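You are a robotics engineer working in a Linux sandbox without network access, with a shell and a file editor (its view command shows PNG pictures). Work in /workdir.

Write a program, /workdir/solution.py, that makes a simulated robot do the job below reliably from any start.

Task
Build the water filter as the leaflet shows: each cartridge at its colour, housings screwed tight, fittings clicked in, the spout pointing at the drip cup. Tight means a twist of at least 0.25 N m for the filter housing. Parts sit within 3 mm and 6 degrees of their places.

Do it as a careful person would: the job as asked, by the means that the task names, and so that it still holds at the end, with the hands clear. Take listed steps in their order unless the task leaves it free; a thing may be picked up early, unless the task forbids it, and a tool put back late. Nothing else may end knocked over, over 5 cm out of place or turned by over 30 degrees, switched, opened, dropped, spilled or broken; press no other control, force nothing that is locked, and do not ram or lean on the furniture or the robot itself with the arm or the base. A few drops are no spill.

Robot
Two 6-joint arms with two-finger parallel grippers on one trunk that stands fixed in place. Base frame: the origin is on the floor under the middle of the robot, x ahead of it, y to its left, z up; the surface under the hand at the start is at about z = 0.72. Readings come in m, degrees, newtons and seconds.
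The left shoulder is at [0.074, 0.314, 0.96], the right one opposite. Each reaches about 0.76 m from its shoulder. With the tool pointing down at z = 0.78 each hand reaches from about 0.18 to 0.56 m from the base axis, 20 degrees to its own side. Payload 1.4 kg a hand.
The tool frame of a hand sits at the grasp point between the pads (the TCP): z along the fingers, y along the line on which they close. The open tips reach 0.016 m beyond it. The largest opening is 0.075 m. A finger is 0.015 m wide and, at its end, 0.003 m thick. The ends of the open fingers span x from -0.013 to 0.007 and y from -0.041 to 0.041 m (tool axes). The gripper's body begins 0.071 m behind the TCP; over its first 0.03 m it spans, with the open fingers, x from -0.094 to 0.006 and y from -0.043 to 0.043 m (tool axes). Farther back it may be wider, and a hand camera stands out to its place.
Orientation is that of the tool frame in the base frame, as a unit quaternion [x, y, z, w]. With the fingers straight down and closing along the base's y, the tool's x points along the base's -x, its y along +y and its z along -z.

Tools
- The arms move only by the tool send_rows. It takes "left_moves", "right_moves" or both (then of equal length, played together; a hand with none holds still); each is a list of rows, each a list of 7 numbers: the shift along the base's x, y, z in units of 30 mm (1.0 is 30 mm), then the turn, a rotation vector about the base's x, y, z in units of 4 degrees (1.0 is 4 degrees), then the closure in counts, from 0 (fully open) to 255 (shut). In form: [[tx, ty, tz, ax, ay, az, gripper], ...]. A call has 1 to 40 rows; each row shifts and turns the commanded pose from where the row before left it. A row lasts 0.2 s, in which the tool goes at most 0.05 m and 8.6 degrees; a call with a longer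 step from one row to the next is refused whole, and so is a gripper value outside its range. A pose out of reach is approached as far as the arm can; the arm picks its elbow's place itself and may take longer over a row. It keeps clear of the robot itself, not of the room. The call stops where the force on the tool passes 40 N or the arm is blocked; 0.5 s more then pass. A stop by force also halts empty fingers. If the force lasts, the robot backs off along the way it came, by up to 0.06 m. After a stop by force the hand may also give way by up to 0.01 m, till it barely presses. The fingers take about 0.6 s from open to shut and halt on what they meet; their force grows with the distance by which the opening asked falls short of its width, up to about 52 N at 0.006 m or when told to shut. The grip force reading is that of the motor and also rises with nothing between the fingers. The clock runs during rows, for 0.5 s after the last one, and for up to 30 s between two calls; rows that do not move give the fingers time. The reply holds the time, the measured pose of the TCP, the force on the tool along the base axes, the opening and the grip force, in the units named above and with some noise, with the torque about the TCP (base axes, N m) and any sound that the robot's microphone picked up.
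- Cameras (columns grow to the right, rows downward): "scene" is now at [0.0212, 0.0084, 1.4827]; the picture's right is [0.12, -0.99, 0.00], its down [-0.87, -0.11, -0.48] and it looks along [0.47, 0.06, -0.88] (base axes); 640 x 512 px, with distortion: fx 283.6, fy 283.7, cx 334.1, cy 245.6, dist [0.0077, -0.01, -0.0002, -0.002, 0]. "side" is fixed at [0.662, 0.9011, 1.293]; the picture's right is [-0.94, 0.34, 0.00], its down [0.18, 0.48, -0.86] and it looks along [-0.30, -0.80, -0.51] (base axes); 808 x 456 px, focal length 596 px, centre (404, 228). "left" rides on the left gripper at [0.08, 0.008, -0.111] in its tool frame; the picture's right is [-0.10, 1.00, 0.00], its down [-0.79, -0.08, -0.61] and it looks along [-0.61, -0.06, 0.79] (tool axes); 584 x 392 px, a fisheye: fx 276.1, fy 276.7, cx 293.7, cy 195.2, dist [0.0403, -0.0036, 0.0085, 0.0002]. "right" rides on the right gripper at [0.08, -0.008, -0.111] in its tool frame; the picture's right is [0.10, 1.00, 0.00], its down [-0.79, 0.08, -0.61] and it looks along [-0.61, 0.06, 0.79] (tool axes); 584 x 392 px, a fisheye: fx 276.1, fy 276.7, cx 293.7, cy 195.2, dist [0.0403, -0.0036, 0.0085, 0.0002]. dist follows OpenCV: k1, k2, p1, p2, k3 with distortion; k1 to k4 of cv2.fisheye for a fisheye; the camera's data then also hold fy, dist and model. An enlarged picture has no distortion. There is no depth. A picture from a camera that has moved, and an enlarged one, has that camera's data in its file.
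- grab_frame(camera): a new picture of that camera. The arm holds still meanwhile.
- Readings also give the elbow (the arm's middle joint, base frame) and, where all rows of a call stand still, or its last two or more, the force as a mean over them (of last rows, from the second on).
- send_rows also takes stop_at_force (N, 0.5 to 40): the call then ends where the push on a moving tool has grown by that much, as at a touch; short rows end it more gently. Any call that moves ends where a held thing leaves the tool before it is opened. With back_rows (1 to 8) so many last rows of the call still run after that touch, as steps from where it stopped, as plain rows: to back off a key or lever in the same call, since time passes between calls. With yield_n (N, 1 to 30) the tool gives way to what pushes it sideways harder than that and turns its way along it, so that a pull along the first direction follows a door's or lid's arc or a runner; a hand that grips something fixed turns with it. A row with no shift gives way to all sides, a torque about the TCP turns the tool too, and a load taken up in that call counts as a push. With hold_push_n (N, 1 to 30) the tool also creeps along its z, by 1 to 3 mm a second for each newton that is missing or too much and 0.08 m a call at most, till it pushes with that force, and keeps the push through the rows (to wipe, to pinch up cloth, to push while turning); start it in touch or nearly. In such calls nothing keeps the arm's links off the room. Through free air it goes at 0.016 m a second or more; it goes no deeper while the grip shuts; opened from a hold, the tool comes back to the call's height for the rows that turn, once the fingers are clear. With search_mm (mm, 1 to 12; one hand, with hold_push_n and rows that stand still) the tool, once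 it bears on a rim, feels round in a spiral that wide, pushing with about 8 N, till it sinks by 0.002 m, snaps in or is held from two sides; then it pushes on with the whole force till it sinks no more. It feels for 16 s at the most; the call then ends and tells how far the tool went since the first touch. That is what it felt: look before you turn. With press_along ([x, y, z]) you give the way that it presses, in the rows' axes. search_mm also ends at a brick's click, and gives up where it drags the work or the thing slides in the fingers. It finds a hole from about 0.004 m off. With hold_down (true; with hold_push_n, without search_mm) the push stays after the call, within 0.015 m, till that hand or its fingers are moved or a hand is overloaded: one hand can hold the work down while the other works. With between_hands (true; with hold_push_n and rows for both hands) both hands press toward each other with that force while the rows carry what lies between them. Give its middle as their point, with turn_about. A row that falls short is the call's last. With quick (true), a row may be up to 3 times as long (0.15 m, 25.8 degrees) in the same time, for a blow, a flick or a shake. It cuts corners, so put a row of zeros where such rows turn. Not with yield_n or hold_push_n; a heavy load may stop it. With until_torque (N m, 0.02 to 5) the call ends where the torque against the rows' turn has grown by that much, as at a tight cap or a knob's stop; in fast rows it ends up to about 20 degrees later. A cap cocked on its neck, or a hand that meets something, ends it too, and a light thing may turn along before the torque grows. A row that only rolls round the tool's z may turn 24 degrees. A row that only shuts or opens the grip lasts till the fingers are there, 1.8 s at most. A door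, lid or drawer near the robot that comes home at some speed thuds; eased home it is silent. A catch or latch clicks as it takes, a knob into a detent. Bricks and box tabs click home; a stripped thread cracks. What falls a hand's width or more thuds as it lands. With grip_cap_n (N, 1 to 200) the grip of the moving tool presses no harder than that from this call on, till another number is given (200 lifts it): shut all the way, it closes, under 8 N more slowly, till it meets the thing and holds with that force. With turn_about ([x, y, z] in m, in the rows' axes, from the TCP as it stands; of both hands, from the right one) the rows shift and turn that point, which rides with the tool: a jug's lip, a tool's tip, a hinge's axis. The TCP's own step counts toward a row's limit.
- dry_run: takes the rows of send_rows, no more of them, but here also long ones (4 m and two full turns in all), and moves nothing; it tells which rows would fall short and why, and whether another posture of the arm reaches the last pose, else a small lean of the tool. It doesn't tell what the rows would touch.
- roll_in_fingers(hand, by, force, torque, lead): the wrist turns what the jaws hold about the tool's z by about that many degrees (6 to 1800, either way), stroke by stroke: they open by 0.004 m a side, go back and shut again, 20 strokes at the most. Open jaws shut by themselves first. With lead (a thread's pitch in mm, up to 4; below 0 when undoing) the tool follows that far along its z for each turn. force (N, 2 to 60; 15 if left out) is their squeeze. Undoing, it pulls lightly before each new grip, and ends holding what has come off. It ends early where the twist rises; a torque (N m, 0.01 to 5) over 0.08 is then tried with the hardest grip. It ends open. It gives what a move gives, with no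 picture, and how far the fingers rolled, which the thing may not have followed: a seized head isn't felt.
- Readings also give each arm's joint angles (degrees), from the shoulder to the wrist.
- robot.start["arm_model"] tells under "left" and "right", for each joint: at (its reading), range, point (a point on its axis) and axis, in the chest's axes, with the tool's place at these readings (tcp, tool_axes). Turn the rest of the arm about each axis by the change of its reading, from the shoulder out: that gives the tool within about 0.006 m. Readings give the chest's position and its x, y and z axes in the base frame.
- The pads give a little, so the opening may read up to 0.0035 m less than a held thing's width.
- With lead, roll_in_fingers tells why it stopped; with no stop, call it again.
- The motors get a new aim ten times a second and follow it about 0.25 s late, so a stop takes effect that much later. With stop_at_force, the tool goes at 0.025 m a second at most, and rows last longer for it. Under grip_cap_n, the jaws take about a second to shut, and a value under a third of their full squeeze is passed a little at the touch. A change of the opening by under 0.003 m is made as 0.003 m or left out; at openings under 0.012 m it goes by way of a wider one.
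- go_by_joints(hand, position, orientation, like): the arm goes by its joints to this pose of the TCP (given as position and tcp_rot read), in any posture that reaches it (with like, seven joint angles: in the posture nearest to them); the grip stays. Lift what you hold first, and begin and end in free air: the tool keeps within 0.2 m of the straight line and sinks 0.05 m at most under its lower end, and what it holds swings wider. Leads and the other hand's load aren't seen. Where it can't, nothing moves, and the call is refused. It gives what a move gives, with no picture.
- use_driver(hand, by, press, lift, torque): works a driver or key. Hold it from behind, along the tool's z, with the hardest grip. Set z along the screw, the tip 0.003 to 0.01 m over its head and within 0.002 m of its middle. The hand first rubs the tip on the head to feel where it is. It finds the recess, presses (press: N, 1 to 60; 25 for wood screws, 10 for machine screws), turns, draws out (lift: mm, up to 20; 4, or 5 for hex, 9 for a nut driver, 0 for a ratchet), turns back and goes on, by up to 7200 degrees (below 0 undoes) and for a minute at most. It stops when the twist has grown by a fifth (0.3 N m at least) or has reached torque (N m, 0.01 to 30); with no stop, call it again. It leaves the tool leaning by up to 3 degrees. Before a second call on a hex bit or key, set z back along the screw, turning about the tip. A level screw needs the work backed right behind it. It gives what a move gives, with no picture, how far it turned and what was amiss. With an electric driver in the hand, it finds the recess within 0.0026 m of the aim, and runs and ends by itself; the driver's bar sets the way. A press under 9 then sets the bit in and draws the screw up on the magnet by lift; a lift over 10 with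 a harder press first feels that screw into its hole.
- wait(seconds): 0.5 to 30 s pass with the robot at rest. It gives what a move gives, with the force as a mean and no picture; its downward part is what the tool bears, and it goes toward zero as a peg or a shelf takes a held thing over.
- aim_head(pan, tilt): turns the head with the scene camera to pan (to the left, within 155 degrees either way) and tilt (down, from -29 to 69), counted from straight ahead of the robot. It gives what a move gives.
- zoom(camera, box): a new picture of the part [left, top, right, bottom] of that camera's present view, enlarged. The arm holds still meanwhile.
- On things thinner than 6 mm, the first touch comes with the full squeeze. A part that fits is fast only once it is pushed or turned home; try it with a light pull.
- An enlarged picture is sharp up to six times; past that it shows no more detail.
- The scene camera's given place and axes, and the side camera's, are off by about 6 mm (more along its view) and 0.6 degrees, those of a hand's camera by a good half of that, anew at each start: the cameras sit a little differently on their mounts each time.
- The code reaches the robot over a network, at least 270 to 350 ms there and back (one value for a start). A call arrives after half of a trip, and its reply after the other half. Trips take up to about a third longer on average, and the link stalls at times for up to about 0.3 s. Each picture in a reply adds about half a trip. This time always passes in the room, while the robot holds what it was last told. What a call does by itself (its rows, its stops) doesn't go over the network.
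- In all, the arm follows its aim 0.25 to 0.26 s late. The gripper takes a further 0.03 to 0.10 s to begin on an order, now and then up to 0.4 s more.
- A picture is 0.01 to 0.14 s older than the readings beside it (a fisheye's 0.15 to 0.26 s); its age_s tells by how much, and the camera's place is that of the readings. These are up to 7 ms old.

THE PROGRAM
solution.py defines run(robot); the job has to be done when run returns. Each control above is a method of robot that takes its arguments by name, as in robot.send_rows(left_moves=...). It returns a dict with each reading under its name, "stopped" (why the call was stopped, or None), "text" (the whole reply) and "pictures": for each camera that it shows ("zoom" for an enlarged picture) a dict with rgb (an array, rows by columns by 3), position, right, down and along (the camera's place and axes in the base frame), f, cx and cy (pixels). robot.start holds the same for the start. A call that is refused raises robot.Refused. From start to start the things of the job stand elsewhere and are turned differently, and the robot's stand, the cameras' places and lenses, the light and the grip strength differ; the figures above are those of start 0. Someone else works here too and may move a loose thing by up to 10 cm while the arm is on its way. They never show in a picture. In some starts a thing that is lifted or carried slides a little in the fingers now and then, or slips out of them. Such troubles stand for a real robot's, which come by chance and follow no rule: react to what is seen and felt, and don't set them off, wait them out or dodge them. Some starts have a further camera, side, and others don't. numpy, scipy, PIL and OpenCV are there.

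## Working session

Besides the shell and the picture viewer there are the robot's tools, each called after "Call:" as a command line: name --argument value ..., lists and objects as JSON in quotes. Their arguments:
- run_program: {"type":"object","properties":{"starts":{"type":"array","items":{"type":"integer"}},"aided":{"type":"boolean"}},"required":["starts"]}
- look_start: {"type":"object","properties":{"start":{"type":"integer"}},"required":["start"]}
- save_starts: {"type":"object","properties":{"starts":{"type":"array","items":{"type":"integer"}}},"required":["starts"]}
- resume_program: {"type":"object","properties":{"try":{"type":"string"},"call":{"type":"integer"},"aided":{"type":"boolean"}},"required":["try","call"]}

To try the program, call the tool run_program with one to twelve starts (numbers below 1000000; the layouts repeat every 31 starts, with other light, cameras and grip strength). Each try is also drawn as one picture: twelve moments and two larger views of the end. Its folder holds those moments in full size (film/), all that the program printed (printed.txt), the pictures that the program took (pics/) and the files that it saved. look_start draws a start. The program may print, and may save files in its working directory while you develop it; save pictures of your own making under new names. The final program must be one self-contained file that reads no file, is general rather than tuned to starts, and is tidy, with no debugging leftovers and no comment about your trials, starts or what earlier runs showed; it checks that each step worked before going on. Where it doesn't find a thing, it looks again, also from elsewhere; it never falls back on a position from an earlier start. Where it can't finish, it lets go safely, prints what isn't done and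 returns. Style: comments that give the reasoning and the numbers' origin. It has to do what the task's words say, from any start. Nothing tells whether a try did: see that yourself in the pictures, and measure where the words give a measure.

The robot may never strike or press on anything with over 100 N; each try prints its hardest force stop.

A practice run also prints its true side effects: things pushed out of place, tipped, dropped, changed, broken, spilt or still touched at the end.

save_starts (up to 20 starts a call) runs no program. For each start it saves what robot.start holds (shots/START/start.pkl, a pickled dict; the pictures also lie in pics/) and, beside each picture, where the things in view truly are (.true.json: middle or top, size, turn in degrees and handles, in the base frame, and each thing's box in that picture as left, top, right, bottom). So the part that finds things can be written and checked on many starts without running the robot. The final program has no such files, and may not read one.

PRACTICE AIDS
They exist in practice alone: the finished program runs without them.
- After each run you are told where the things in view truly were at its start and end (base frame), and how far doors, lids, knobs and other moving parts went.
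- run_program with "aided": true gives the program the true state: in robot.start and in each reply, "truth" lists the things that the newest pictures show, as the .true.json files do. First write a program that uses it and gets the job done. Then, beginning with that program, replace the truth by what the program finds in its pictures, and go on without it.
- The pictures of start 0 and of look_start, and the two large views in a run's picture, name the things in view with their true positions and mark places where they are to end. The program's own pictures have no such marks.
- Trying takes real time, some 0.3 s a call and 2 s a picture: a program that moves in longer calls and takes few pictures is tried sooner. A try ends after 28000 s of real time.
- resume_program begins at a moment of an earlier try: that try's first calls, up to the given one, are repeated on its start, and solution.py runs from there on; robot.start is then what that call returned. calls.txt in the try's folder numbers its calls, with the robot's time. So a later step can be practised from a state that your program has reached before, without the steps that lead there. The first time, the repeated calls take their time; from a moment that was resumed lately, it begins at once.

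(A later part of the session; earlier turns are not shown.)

```bash
cd /workdir && cat src/k_job.py
```

```text
from j_survey import *

# ----------------------------------------------------------------------------------------------
# The job
# ----------------------------------------------------------------------------------------------
ATTEMPTS = 9
SCREW_GRIP = 108 * MM   # so high on a housing that the fingers pass over the neighbours' discs


class Seat:
    """Where a thing is to end on its holder (mm, degrees), and how it gets there.

    gates: the heights above that place at which it has to find its way onto or into something, each
    with the seat whose thing forms that gate, if any. release: the height at which it is let go.
    proud: how much too high it may then look, which is well under the lowest gate."""

    def __init__(self, kind, place, gates, release, proud, turn=0):
        self.kind, self.gates, self.release, self.proud = kind, gates, release * MM, proud * MM
        self.T = pose(spin(2, turn * DEG), np.multiply(place, MM))
        self.rise = (gates[0][0] + 25 - max(release, 0)) * MM      # from the release to free air
        self.holder = self.thing = None
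        self.placed = self.done = False     # a housing is placed first and screwed down afterwards

    @property
    def place(self):
        return self.holder.T @ self.T

    @property
    def release_place(self):
        return shifted(self.place, Z * max(self.release, 0))


def leaflet_steps():
    """The seats, step by step. Within a step the leaflet leaves the order free."""
    rings = [Seat(RING, (x, COLLAR_Y, DECK), [(17, None)], 17, 4.5) for x in COLLAR_X]
    cartridges = [Seat(kind, (x, COLLAR_Y, DECK), [(24.6, None)], 1, 7) for kind, x in zip(CARTRIDGES, COLLAR_X)]
    discs = [Seat(DISC, (x, COLLAR_Y, DECK + CAP_TOP), [(10, under)], 0, 5) for under, x in zip(cartridges, COLLAR_X)]
    housings = [Seat(HOUSING, (x, COLLAR_Y, DECK + 4), [(111, under), (13.4, None)], 3, 11.5)
                for under, x in zip(discs, COLLAR_X)]
    cup = Seat(CUP, (FRAME_X, FRAME_Y, SHELF), [(4.4, None)], -1.5, 3)
    grid = Seat(GRID, (FRAME_X, FRAME_Y, SHELF + 4), [(15.6, None)], -2, 5)
    knob, nipple, spout = (Seat(kind, (SOCKETS[name][0], SOCKET_Y, SOCKETS[name][1]), [(length, None)], 0, 3.5, 180)
                           for kind, name, length in ((KNOB, "knob", STEM), (NIPPLE, "nipple", STEM),
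                                                      (SPOUT, "spout", SPOUT_STEM)))
    return [rings, cartridges, discs, housings, [cup], [grid], [knob, nipple], [spout]]


class Job(Surveyor):
    def __init__(self, robot):
        super().__init__(robot)
        self.refused = robot.Refused
        self.steps = leaflet_steps()
        self.seats = sum(self.steps, [])

    # ---- putting a thing on its seat

    def fetch(self, seat):
        """Takes the seat's thing, or else the easiest loose one of its kind, in a grip that serves there."""
        rise, used = seat.rise + 5 * MM, [other.thing for other in self.seats]
        thing = seat.thing or min((thing for thing in self.world.of_kind(seat.kind) if thing not in used),
                                  key=lambda thing: self.planner.effort(thing, seat.release_place, rise))
        for _ in range(4):
            goal, lift = seat.release_place, max(40 * MM, seat.rise if thing.holder else 0)
            arm, grip, turn, target = self.planner.next_move(thing, lift, goal, rise)
            self.pick(arm, thing, grip, turn, lift)
            if target is goal:
                return arm
            self.put_down(arm, target)
        raise Trouble("no grip serves")

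    def put_down(self, arm, T):
        if arm.held.kind is not SPOUT:
            return super().put_down(arm, T)
        block = self.world.of_kind(BLOCK)[0]
        seat = Seat(SPOUT, Z * BLOCK_TOP, [(SPOUT_STEM, None)], 0, 0, heading((inv(block.T) @ T)[:3, 0]) / DEG)
        seat.holder, spout = block, arm.held
        self.set_on(arm, seat)
        if (arm.tcp @ arm.in_hand - seat.place)[2, 3] > 5 * MM:
            raise Trouble("it does not go into its block")
        self.let_go(arm)
        spout.T, spout.holder = seat.place, block

    def take_aim(self, arm, seat, under):
        """Looks at the held thing and the holder from one posture, so that the arm's errors drop out.
        Returns the pose to aim at, which follows the top of the thing underneath, since that may lean."""
        middle = apply(seat.holder.T, seat.T[:3, 3] * [1, 0.3, 0] + Z * 0.03)
        self.see_held(arm)
        view = self.frame(arm, arm.held, disc_round(middle, 0.08))
        doubt = self.see_holder(arm, view, seat.holder)
        aim = seat.place
        if under:
            T, play = under.place, 2 * MM if under.kind is DISC else 0.5 * MM
            found = self.locate(view, under.thing, doubt(T[:3, 3]) + spread([play, play, 0.3 * MM], 1.2 * DEG), T)
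            note("under", found, T)
            if found.support > 0.4:
                top = Z * under.thing.shape.corners[:, 2].max() - Z * 5 * MM
                under.thing.T, aim = found.T, shifted(aim, (apply(found.T, top) - apply(T, top)) * [1, 1, 0])
            elif colour_match(view, under.thing.shape, T) < 0.2:
                under.placed, under.done, under.thing.lost = False, False, True
                raise Trouble("the %s has left its place" % under.kind.name)
        return aim

    def pass_gate(self, arm, seat, turn, gate, under):
        """Shakes the held thing down through a gate. Where it lands on the rim, the soft arm slides off
        sideways by some millimetres; then the aim is moved back by as much, and circles."""
        def goal(x, y, height):
            return shifted(aim @ turn, aim[:3, :3] @ [x, y, height]) @ inv(arm.in_hand)

        def place():
            T = inv(aim) @ arm.tcp @ arm.in_hand
            note("at", T[:3, 3] / MM, T[:2, 2] / DEG, arm.force)
            return T[:2, 3], T[2, 3] if T[2, 2] > np.cos(7 * DEG) else gate      # tilted, it hangs on the rim

        low = max(gate - 9 * MM, seat.release)
        passed = max(gate - 3.5 * MM, (gate + low) / 2)
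        for attempt in range(3):
            aim = self.take_aim(arm, seat, under)
            self.settle(arm, goal(0, 0, gate + 10 * MM), arm.in_hand[:3, 3], 1.5 * MM)
            aim = self.take_aim(arm, seat, under)
            path = polyline(16, (0, 0, gate + 7 * MM), (0, 0, low))
            for radius in np.array([0, 1, 1.8, 2.6] + [3.6, 4.6] * (attempt > 0 and not under)) * MM:
                if radius:
                    k = np.arange(1, 25)[:, None]
                    circle = np.hstack([np.cos(0.7 * k), np.sin(0.7 * k), 0 * k]) * np.minimum(1, (24 - k) / 3)
                    path = path[-1] + np.minimum(1, k / 8) * (radius * circle - [*np.clip(miss, -5 * MM, 5 * MM), 0])
                done(arm.shake([goal(*point) for point in path]))
                miss, height = place()
                if height < passed + MM:
                    self.see_held(arm)      # it may have slid up in the fingers instead
                    miss, height = place()
                if height < passed and (radius or norm(miss) < 2.5 * MM):
                    return lambda height: goal(0, 0, height), bool(radius)
                if norm(path[-1, :2] - miss) > 11 * MM:
                    break
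            self.lift(arm, gate + 12 * MM - height)
        raise Trouble("it does not go in")

    def click(self, arm):
        """Pushes a fitting harder and harder, up to the 30 N that any push fit needs, till it is heard to
        snap. The soft arm trails such a push so far that it may be reported blocked, which does no harm."""
        for force in (8, 14, 20, 25, 30, 34, 37):
            stopped = arm.exert(-force * np.eye(6)[2], arm.in_hand[:3, 3])
            note("push", force, arm.force, arm.clicked, stopped)
            if arm.clicked or stopped and "blocked" not in stopped:
                break
        arm.relax()
        if not arm.clicked:
            raise Trouble("it does not click in")

    def measure(self, arm, view, seat):
        """How a seat's thing lies relative to it; None if it isn't seen there."""
        thing = seat.thing
        self.see_holder(arm, view, self.base)
        found = self.locate(view, thing, spread(np.array([2, 2, 5]) * MM, 3 * DEG), seat.place)
        T = inv(seat.place) @ found.T
        note("seated", thing.kind.name, found.support, found.count, T[:3, 3] / MM, T[:2, 2] / DEG, heading(T[:3, 0]) / DEG)
        if found.support < 0.5:
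            return None
        thing.T = found.T
        return T

    def sits(self, arm, seat, proud):
        """Whether a thing is on its seat; a doubtful picture is followed by others from elsewhere."""
        thing = seat.thing
        thing.T = seat.place
        view = self.frame(arm, thing, disc_round(thing.T[:3, 3], 0.09))
        for look in range(3):
            T = self.measure(arm, view, seat)
            askew = T is not None and not thing.kind.round and abs(wrap(heading(T[:3, 0]), np.pi)) > 5.5 * DEG
            if T is not None and norm(T[:2, 3]) < 3.5 * MM and T[2, 3] < proud and T[2, 2] > np.cos(5.5 * DEG) and not askew:
                thing.T = seat.place @ pose(None, Z * max(T[2, 3], 0) * (thing.kind is HOUSING))
                return True
            if thing.kind is RING and T is not None and T[2, 2] < np.cos(9 * DEG):
                break
            if look < 2:
                arm, view = self.look_from_elsewhere(thing.centre, 0.1, 0.18, 0.3)
        thing.lost = T is None
        return False

    def set_on(self, arm, seat):
        turn = self.bring(arm, seat.release_place, seat.rise)
        if seat.kind is RING:
            return self.hook_ring(arm, seat, turn)
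        for k, (gate, under) in enumerate(seat.gates):
            goal, skewed = self.pass_gate(arm, seat, turn, gate * MM, under)
            lower = (seat.gates[k + 1][0] + 17) * MM if k + 1 < len(seat.gates) else seat.release
            if skewed or lower < gate * MM - 9 * MM:
                done(arm.ease_to(goal(lower)))

    def hook_ring(self, arm, seat, turn):
        """The inner finger can't pass the collar's rim, so a ring has to fall the rest of the way. Dropped
        level, it may catch the rim and wedge: its far side is dipped round the collar and drawn against it."""
        def goal(up, out):
            T = seat.release_place @ turn @ inv(arm.in_hand)
            far = unit((seat.place[:3, 3] - apply(T, TIP)) * [1, 1, 0])
            return shifted(turned(T, np.cross(Z, far) * 7 * DEG, apply(T, TIP)), (Z * up + far * out) * MM)

        self.take_aim(arm, seat, None)
        self.settle(arm, goal(14, 1.5), arm.in_hand[:3, 3], 1.5 * MM)
        self.take_aim(arm, seat, None)
        done(arm.shake([goal(up, out) for up, out in polyline(16, (14, 1.5), (8, 1.5), (2.5, 1.5), (0, -1.5), (-1, -1.5))]))
        note("at", (inv(seat.place) @ arm.tcp @ arm.in_hand)[:3, 3] / MM)

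    def press_ring(self, seat):
        """Pushes a wedged ring down by its high side. The fingertip lands on the collar's rim, slides
        off its edge and follows the wall (radius 23 mm) down."""
        def goal(radius, up):
            T = seat.place @ grip
            return shifted(T, T[:3, 1] * np.sign(T[:3, 1] @ high) * (radius * MM - opening / 2) + Z * (up - 4.5) * MM)

        ring, opening = seat.thing, 0.056
        high, ring.T = unit(ring.T[:3, 2] * [-1, -1, 0]), seat.place
        grips = np.array([turn @ grip.T for grip in low_grips(0, 0, 4.5, 0) for turn in RING.turns])
        costs = {arm: self.world.stance_costs(arm, seat.place @ grips, opening + 4 * MM, 40 * MM, True)
                 + 3 * np.abs(np.cross((seat.place @ grips)[:, :3, 1], high)[:, 2]) for arm in self.arms.values()}
        arm = min(costs, key=lambda arm: costs[arm].min())
        grip = grips[np.argmin(costs[arm])]
        self.hover(arm, seat.place @ grip, 40 * MM, opening)
        self.see_holder(arm, self.frame(arm, ring, disc_round(ring.centre, 0.08)), self.base)
        self.settle(arm, goal(22, 29), TIP, 1.5 * MM)
        done(arm.shake([goal(*point) for point in polyline(24, (22, 29), (22, 16), (25, 13), (23, 8), (23, 4))]))
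        self.rise_clear(arm)
        return arm

    def install(self, seat):
        thing, fitting = seat.thing, seat.kind in (KNOB, NIPPLE, SPOUT)
        if thing and thing.kind is RING and norm((thing.T - seat.place)[:2, 3]) < 4 * MM:
            arm = self.press_ring(seat)
        else:
            arm = self.fetch(seat)
            thing = seat.thing = arm.held
            self.set_on(arm, seat)
            if fitting:
                self.click(arm)
                seat.placed = seat.done = True      # it must not be pulled at again, however it looks
            self.let_go(arm)
        thing.holder = self.base
        if not self.sits(arm, seat, seat.proud) and not fitting:
            raise Trouble("it does not sit as it should")
        seat.placed, seat.done, thing.lost = True, thing.kind is not HOUSING, False

    # ---- screwing

    def screw_grip(self, thing, lean, bearing):
        R = attitude(bearing, lean)
        return poses(R, thing.T[:3, 3] + Z * SCREW_GRIP - R @ PAD)

    def stroke(self, thing):
        """The arm, lean and range of bearings that give the longest free stroke round a housing."""
        strokes = []
        for arm in self.arms.values():
            bearings = heading(thing.T[:3, 3] - waist(arm.hand)) + np.arange(-110, 111, 5) * DEG
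            for lean in np.arange(0, 51, 10) * DEG:
                costs = self.world.stance_costs(arm, self.screw_grip(thing, lean, bearings), 0.068, 45 * MM)
                for first in range(len(bearings)):
                    for last in range(first + 4, len(bearings)):
                        worst = costs[first:last + 1].max()
                        strokes.append((worst + 2 / (bearings[last] - bearings[first]) + (lean > 41 * DEG),
                                        arm, lean, bearings[last], bearings[first]))
        cost, *stroke = min(strokes, key=lambda s: s[0] + self.planner.whim * self.draw.random())
        note("STROKE", cost, stroke[0].hand, np.array(stroke[1:]) / DEG)
        if not np.isfinite(cost):
            raise Trouble("no room to turn it")
        return stroke

    def tighten(self, arm):
        """Whether a housing holds against well over the 0.25 N m asked for. The aim creeps on round its
        axis by 0.6 degrees a row, so that the arm's lag adds no more than 0.2 N m to the stop's torque."""
        arm.grip(0, grip_cap_n=40)
        tcp = arm.tcp
        joints = np.array([arm.exact_joints_for(turned(tcp, -Z * k * 0.6 * DEG, apply(tcp, PAD))) for k in range(24)])
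        stopped = arm.send(arm.aim + joints[1:] - joints[0], until_torque=0.36)
        note("tighten", str(stopped)[:17], wrap(heading(tcp[:3, 1]) - heading(arm.tcp[:3, 1])) / DEG)
        arm.relax()
        return "torque" in str(stopped)

    def screw(self, seat):
        """Turns a housing down in strokes: two turns of a 4 mm thread. The grip of a stroke slips at
        0.5 N m, so that the end of the thread can't be rammed."""
        thing = seat.thing
        arm, lean, start, end = self.stroke(thing)
        self.hover(arm, self.screw_grip(thing, lean, start), 45 * MM, 0.068)
        self.settle(arm, shifted(self.screw_grip(thing, lean, start), Z * 35 * MM), PAD, 2.5 * MM)
        turned_by, tight, stalls = 0.0, False, 0
        while not tight and turned_by < 1300 * DEG and stalls < 4:
            view = self.frame(arm, thing, disc_round(thing.T[:3, 3], 0.08))
            self.see_holder(arm, view, self.base)
            found = self.locate(view, thing, spread(np.array([1, 1, 2]) * MM, DEG))
            note("housing", found, thing.T, (inv(seat.place) @ found.T)[:3, 3] / MM)
            if found.support > 0.5:
                thing.T = pose(thing.T[:3, :3], found.T[:3, 3])
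            done(arm.ease_to(self.screw_grip(thing, lean, start), 5 * MM))
            arm.grip(0, grip_cap_n=25 if turned_by < 850 * DEG else 40)
            bearings = np.linspace(start, end, int((start - end) / (5 * DEG)) + 2)
            path = [shifted(T, -Z * MM * (1 + 4 * (start - b) / (2 * np.pi)))
                    for b, T in zip(bearings, self.screw_grip(thing, lean, bearings))]
            before = heading(arm.tcp[:3, 1])
            stopped = arm.follow([arm.exact_joints_for(T) for T in path[1:]], 0.15, until_torque=0.3)
            note("stroke", wrap(before - heading(arm.tcp[:3, 1])) / DEG, arm.torque[2], str(stopped)[:17])
            if stopped:
                tight, stalls = self.tighten(arm), stalls + 1
            else:
                arm.relax()
            gone = (before - heading(arm.tcp[:3, 1]) + 0.5) % (2 * np.pi) - 0.5
            turned_by += gone
            arm.grip(0.068)
            thing.T = shifted(thing.T, -Z * 4 * MM * gone / (2 * np.pi))
            back = np.linspace(start - gone, start, int(gone / (8 * DEG)) + 3)[1:]
            done(arm.follow([arm.exact_joints_for(T) for T in self.screw_grip(thing, lean, back)], 0.2))
        self.rise_clear(arm)
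        seat.done = self.sits(arm, seat, 3 * MM) and tight
        seat.placed = not thing.lost
        if not seat.done:
            raise Trouble("it is not screwed down tight")

    # ---- the whole

    def recover(self):
        """Brings the working hand into the clear, empties it, and finds whatever has gone missing."""
        arm = self.active
        if arm and arm.held:
            try:
                if arm.opening < arm.width - 6 * MM:
                    raise Trouble("the fingers are empty")
                self.see_held(arm)
            except Trouble:
                arm.drop()
        if arm and not arm.held and arm.opening < arm.width + SPARE / 2:
            arm.grip(min(arm.width + SPARE, OPEN))
        if arm:
            self.rise_clear(arm)
        if arm and arm.held:
            self.put_aside(arm)
        for thing in self.world.things:
            if thing.lost:
                self.find_again(thing)

    def persist(self, step, *arguments):
        """Tries a step till it works, each time a little differently."""
        for attempt in range(ATTEMPTS):
            self.planner.whim = 0.25 * attempt
            try:
                self.recover()
                return step(*arguments)
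            except (Trouble, self.refused) as trouble:
                note("TROUBLE", step.__name__, trouble)
                last = trouble
        raise Trouble(str(last))

    def advance(self):
        """Works on the first seat that is not done."""
        seat = next(seat for seat in self.seats if not seat.done)
        (self.screw if seat.placed else self.install)(seat)

    def order_seats(self):
        """Far seats first, as seen from where the things lie, so that none is built in."""
        for step in self.steps:
            source = np.mean([thing.centre for seat in step for thing in self.world.of_kind(seat.kind)], 0)
            for seat in step:
                seat.holder = self.base
            step.sort(key=lambda seat: -norm(seat.place[:3, 3] - source))
        self.seats = sum(self.steps, [])

    def build(self):
        for step in (self.wake, self.learn_arms, self.take_stock, self.order_seats):
            self.persist(step)
        for _ in range(2 * len(self.seats)):
            if not all(seat.done for seat in self.seats):
                self.persist(self.advance)

    def withdraw(self):
        """Empties the hands and folds the arms. As a last resort, a held thing is lowered till it touches."""
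        for thing in self.world.things:
            thing.lost = False
        try:
            self.persist(lambda: self.active and self.park(self.active))
        except Trouble:
            arm = self.active
            if arm and arm.held:
                down = arm.joints_for(np.array([shifted(arm.tcp, -Z * k * 0.01) for k in range(25)]))
                arm.follow(down[joint_room(down) > 0], stop_at_force=12)
                self.let_go(arm)
            raise


def run(robot):
    job = Job(robot)
    for stage in (job.build, job.withdraw):
        try:
            stage()
        except (Trouble, robot.Refused) as trouble:
            print("Stopped:", trouble)
    undone = [seat.kind.name + " (not screwed tight)" * seat.placed for seat in job.seats if not seat.done]
    print("Not done: " + ", ".join(undone) if undone else "The water filter is built.")
```

```bash
cd /workdir && cat dev/build.py; cat exp.py; ls runs | tail -14; cat dev/plan.py; cat dev/det.py; cat dev/hooks.py
```

```text
"""build.py [experiment.py|-] : concatenates src/*.py into solution.py; with an argument adds dev hooks, else strips notes"""
import sys,glob,re,ast
parts=[]
for f in sorted(glob.glob('/workdir/src/*.py')):
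    t=re.sub(r'^from [a-z]_\w+ import \*\n','',open(f).read(),flags=re.M).strip('\n')
    parts.append(t)
text='\n\n\n'.join(parts)+'\n'
if len(sys.argv)>1:
    text+='\n\n'+open('/workdir/dev/hooks.py').read()
    if sys.argv[1]!='-': text+='\n\n'+open(sys.argv[1]).read()
else:
    drop=set()
    for n in ast.walk(ast.parse(text)):
        if isinstance(n,ast.Expr) and isinstance(n.value,ast.Call) and getattr(n.value.func,'id','')=='note':
            drop|=set(range(n.lineno-1,n.end_lineno))
    text='\n'.join(l for i,l in enumerate(text.split('\n')) if i not in drop)
compile(text,'solution.py','exec')
open('/workdir/solution.py','w').write(text)
LIMIT=36
_os=Job.order_seats
def order_seats(self):
    _os(self)
    for s in self.seats:
        column=s.kind in [RING,DISC,HOUSING]+CARTRIDGES
        if START in (0,1,2,9,11,12,13): s.done=s.placed=column
        else: s.done=s.placed=not(column and abs(s.T[0,3]/MM-COLLAR_X[START%3])<1)
Job.order_seats=order_seats
033_start0
033_start13
034_start0
034_start1
034_start11
034_start12
034_start13
034_start15
034_start16
034_start19
034_start2
034_start23
034_start3
034_start9
"plan.py [-v] S... : runs the job's planning and routing with a perfect robot on a detected world"
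import sys;sys.path[:0]=['/workdir/dev']
from off import *
import off,time
class Fake:
    Refused=KeyError
    def __init__(s,n): s.start=pickle.load(open(f'/workdir/shots/{n}/start.pkl','rb'))
def send(self,aims,**k):
    if not np.all(np.isfinite(aims)): raise Trouble('the pose is out of reach')
    self.aim=self.q=np.array(aims[-1]);Count.rows+=len(aims);Count.calls+=1
    if self.held: self.held.T=self.tcp@self.in_hand
class Count: rows=calls=0
def follow(self,corners,speed=.18,**k): Count.rows+=len(self.paced(corners,speed));return send(self,corners)
def shake(self,path,**k): self.side=np.zeros(6);Count.rows+=6;return send(self,[self.exact_joints_for(T) for T in path])
def grip(self,w,**k): self.opening=w if w else self.width
Arm.send=send;Arm.follow=follow;Arm.shake=shake;Arm.grip=grip;Arm.exert=lambda *a:None;Arm.relax=lambda *a:None
Arm.land=lambda s,T:s.ease_to(T)
Hands.frame=lambda *a:None;Hands.see_held=Hands.see_holder=lambda *a:None;Hands.see_loose=lambda *a:np.zeros(3)
Job.take_aim=lambda s,arm,seat,under:seat.place
Job.click=lambda *a:True
def sits(s,arm,seat,proud): seat.thing.T=seat.place@pose(None,Z*.008*(proud>.01));return True
Job.sits=sits
def screw(self,seat):
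    arm,lean,start,end=self.stroke(seat.thing);self.go(arm,arm.joints_for(shifted(self.screw_grip(seat.thing,lean,start),Z*45*MM)));seat.done=True;sits(self,arm,seat,0)
Job.screw=screw;Job.persist=off._persist
off.checkpoint=lambda *a:None
def world(s):
    job=Job(Fake(s));d=restore(None,f'../../tmp/det{s}.pkl');job.world=job.planner.world=d.world;job.base=d.base
    for a in job.arms.values(): a.q=a.aim=waiting_posture(a)
    for t in job.world.things:
        if t.kind not in (SPOUT,BASE): job.world.move(t,rested(t.kind,t.T))
    job.wake=job.learn_arms=job.take_stock=lambda:None
    return job
if __name__=='__main__':
    v='-v' in sys.argv
    for s in [a for a in sys.argv[1:] if a!='-v']:
        out=[]
        def nt(*a):
            if a[0]=='PLAN': out.append('%s:%.1f%s%d%s'%(a[1].split()[-1][:4],a[2],a[3][0],a[4],'' if a[6] else '>'))
            if a[0]=='STROKE': out.append('S%.1f%s%d/%d'%(a[1],a[2][0],a[3][0],a[3][1]-a[3][2]))
            if a[0]=='TROUBLE': out.append('!'+str(a[2])[:22]+'!') if out[-1][0]!='!' else 0
            if v and a[0] in('PLAN','STROKE','TROUBLE','stops'): print('%.0f'%(time.time()-t0),*a)
        off.note=nt;job=world(int(s));t0=time.time();Count.rows=Count.calls=0
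        try: job.build()
        except Trouble as e: out.append('STOPPED')
        print(s,'cpu %.0f rows %d'%(time.time()-t0,Count.rows),*out,flush=True)
import sys;sys.path[:0]=['/workdir/dev']
from off import *
import off,time
def load(s):
    L=pickle.load(open(f'/workdir/runs/012_start{s}/log.pkl','rb'));V=[]
    for d in L['views']:
        v=View(d['pic'],d['T']);V.append(v)
        for k in (1,-1):
            px=v.project(apply(d['tcp'],(FINGER*[1,k,1]+Y*k*37.5)*MM));cv2.fillConvexPoly(v.free,cv2.convexHull(px.astype(np.int32)),0)
        v.free=cv2.erode(v.free,np.ones((21,21),np.uint8))
    return L,V
def overlay(V,things,path,sel=None,px=360,cols=5):
    ims=[]
    for v in V if sel is None else [V[i] for i in sel]:
        im=v.rgb[...,::-1].copy()
        for t in things:
            cover([v],[u for u in things if u is not t and u.kind is not TABLE_TOP]);o=Outline(v,t.shape,t.T,most=150)
            for u in o.pixels: cv2.circle(im,tuple(u.round().astype(int).tolist()),2,(0,255,255),-1)
        ims.append(cv2.resize(im,(px,px),interpolation=cv2.INTER_AREA))
    while len(ims)%cols: ims.append(ims[0]*0)
    cv2.imwrite(path,np.vstack([np.hstack(ims[i:i+cols]) for i in range(0,len(ims),cols)]))

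def detect(L,V):
    job=object.__new__(Job);job.world=World();job.base=Thing(BASE,L['base']@BASE.rests[0]);job.world.things.append(job.base)
    job.survey=lambda scatter=0: V if scatter==0 else 1/0
    t0=time.time()
    try: job.take_stock()
    except ZeroDivisionError: print('INCOMPLETE',[kind.name for kind, count in STOCK + [(SPOUT, 1)] if len(job.world.of_kind(kind)) < count],len(job.world.screens))
    return job,time.time()-t0
if __name__=='__main__':
    if len(sys.argv)>2: off.note=lambda *a:a[0]=="find" and .4<a[2]<.65 and print(*a)
    for s in sys.argv[1:]:
        L,V=load(s);job,tt=detect(L,V);err=[];known=job.world.things
        for t in L['truth']:
            d=[apply(k.T,k.shape.centre)-t['centre'] for k in known if k.kind.name in t['name']]
            err.append(round(min(map(norm,d))/MM) if d else None)
        print(s,err,round(tt),'rack',len(job.world.of_kind(RACK)),flush=True)
        overlay(V,known+job.world.screens[:1],f'/tmp/det{s}.jpg')
        job.survey=None
        off._P(open(f'/tmp/det{s}.pkl','wb')).dump((0,job))
import pickle, time, os, sys, glob, traceback
np.set_printoptions(precision=2, suppress=True, linewidth=200)
cv2.setNumThreads(1)
U6=np.repeat([MM,DEG],3)
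def dump(name,obj): pickle.dump(obj,open(name+'.pkl','wb'))
def pack(view): return dict(pic=dict(rgb=view.rgb,f=view.f,cx=view.centre[0]+.5,cy=view.centre[1]+.5),T=view.T)
class Spy:
    calls=0;t=0;log=[];pics=0;Refused=KeyError
    def __init__(s,robot): s._r=robot;s.start=robot.start;Spy.Refused=robot.Refused
    def __getattr__(s,n):
        f=getattr(s._r,n)
        def g(**k):
            if time.time()-T0>LIMIT*60: note('TIME LIMIT');print('TIME LIMIT');raise SystemExit
            r=f(**k);Spy.calls+=1;Spy.t=r.get('time_s',Spy.t)
            if n=='send_rows' and (r['stopped'] or 'out of reach' in r['text'] or 'sound' in r or 'heard' in r['text']):
                note('REPLY',r['stopped'],[r[h+'_ft_torque'] for h in SIDE if h+'_moves' in k],{a:b for a,b in r.items() if not a.startswith(('left_','right_','chest','head','time','text','pictures','stopped','truth'))})
            return r
        return g
def note(*w):
    w=list(w)
    if len(w)>2 and isinstance(w[1],Fit):
        f=w[1];w[1:3]=['sup %.2f n %d sh %.2f'%(f.support,f.count,f.share),difference(f.T,w[2])/U6]
    w=[round(float(x),2) if isinstance(x,(float,np.floating)) else x for x in w]
    if w[0]=='grip': w[-1]=w[-1]/U6
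    print('#%d %.0fs'%(Spy.calls,Spy.t),*w,file=open('notes.txt','a'))
_read=Arm.read
def _r(self,reply):
    _read(self,reply);self.reply=reply
Arm.read=_r
_send=Arm.send
def _s(self,aims,**k):
    a0,q0=self.aim,self.q;r=_send(self,aims,**k);pickle.dump(dict(call=Spy.calls,hand=self.hand,aim0=a0,q0=q0,aims=np.array(aims),aim=self.aim,q=self.q,force=self.force,torque=self.torque,opening=self.opening,squeeze=self.squeeze,held=self.held and self.held.kind.name,who=sys._getframe(1).f_code.co_name,stop=r),open('moves.pkl','ab'));return r
Arm.send=_s
_vi=View.__init__
def _v(self,p,T): _vi(self,p,T);self.key=(p.get('position'),p.get('along'),p['f'])
View.__init__=_v
_locate=Hands.locate
def _l(self,view,thing,cov,T=None):
    f=_locate(self,view,thing,cov,T)
    if not hasattr(view,'marked'): view.marked=view.rgb[...,::-1].copy();view.marked[view.free==0]//=2;view.call=Spy.calls
    pickle.dump(dict(call=view.call,kind=thing.kind.name,viewT=view.T,f=view.f,key=view.key,free=np.packbits(view.free[::2,::2]),T0=thing.T if T is None else T,cov=cov,T=f.T,sup=f.support,who=sys._getframe(1).f_code.co_name,covers=[(t.kind.name,t.T) for t in self.world.things if t is not thing]),open('fits.pkl','ab'))
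    o=Outline(view,thing.shape,f.T,most=1000)
    if o.count:
        gap,clear=o.match(2*o.grain)
        for u,g,c in zip(o.pixels,gap,clear): cv2.circle(view.marked,tuple((u*16).astype(int).tolist()),16,(0,255,0) if abs(g)<1.2*o.grain and c>.25 else (255,0,255),-1,cv2.LINE_AA,4)
    os.makedirs('fits',exist_ok=True);cv2.imwrite('fits/%04d.jpg'%view.call,view.marked)
    return f
Hands.locate=_l
class _P(pickle.Pickler):
    def persistent_id(s,o):
        if isinstance(o,Spy): return 'robot'
        if o is Spy.Refused: return 'refused'
        if isinstance(o,Kind) and o.name in KINDS_BY_NAME: return 'K'+o.name
        if isinstance(o,Shape):
            for k in KINDS_BY_NAME.values():
                if k.shape is o: return 'S'+k.name
        if isinstance(o,type) and o.__name__ in globals() and globals()[o.__name__] is o and o.__module__==Arm.__module__: return 'C'+o.__name__
KINDS_BY_NAME={k.name:k for k in [v for v in list(globals().values()) if isinstance(v,Kind)]+CARTRIDGES}
def checkpoint(job,tag):
    for a in job.arms.values(): a.reply=None
    os.makedirs('ck',exist_ok=True)
    with open('ck/%04d.pkl'%Spy.calls,'wb') as f: _P(f).dump((Spy.calls,job))
    note('CHECKPOINT',tag,'cpu %.0f'%time.process_time())
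def restore(robot,path):
    class U(pickle.Unpickler):
        def persistent_load(s,p): return robot if p=='robot' else (robot.Refused if robot else KeyError) if p=='refused' else globals()[p[1:]] if p[0]=='C' else KINDS_BY_NAME[p[1:]] if p[0]=='K' else KINDS_BY_NAME[p[1:]].shape
    Spy.calls,job=U(open(glob.glob('/workdir/runs/'+path)[0],'rb')).load()
    return job

at=lambda x,y,z,yaw=0: pose(spin(2,yaw*DEG),np.array([x,y,z])*MM)
T0=time.time();LIMIT=75;RESUME=None;UNTIL=None;SAVE_VIEWS=False
_persist=Job.persist
def _p(self,step,*a):
    tag=step.__name__
    if tag=='advance': x=next(x for x in self.seats if not x.done);tag='%s %s %d'%('screw' if x.placed else 'install',x.kind.name,x.T[0,3]/MM)
    if tag in self.__dict__.setdefault('_done',set()): return
    checkpoint(self,tag)
    if UNTIL and UNTIL in tag: raise SystemExit
    r=_persist(self,step,*a)
    if ' ' not in tag: self._done.add(tag)
    return r
Job.persist=_p
_survey=Surveyor.survey
def _sv(self,*a,**k):
    V=_survey(self,*a,**k)
    if SAVE_VIEWS: dump('survey_%04d'%Spy.calls,[dict(pack(v),free=np.packbits(v.free)) for v in V])
    return V
Surveyor.survey=_sv
_run=run
def run(robot):
    global Job
    robot=Spy(robot);J=Job
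    if RESUME:
        job=restore(robot,RESUME);Job=lambda r:job
    try: _run(robot)
    except SystemExit: pass
    except Exception:
        note(traceback.format_exc());print(traceback.format_exc()[-400:])
    Job=J
    note('END cpu %.0f'%time.process_time());print('calls',Spy.calls,'troubles',open('notes.txt').read().count('TROUBLE'))
import fcntl,ctypes,gc
def _slot():
    while True:
        for k in range(4):
            f=open('/tmp/slot%d'%k,'w')
            try: fcntl.flock(f,fcntl.LOCK_EX|fcntl.LOCK_NB);return f
            except OSError: f.close()
        import select;select.select([],[],[],1)
_ts=Surveyor.take_stock
def take_stock(self):
    held=[];sv=Surveyor.survey
    def survey(s,*a,**k):
        V=sv(s,*a,**k)
        if not held: held.append(_slot())
        return V
    Surveyor.survey=survey
    try: return _ts(self)
    finally:
        Surveyor.survey=sv;gc.collect();ctypes.CDLL('libc.so.6').malloc_trim(0)
        for f in held: f.close()
Surveyor.take_stock=take_stock
START=int(os.getcwd().split('start')[-1]) if 'start' in os.getcwd() else -1
```

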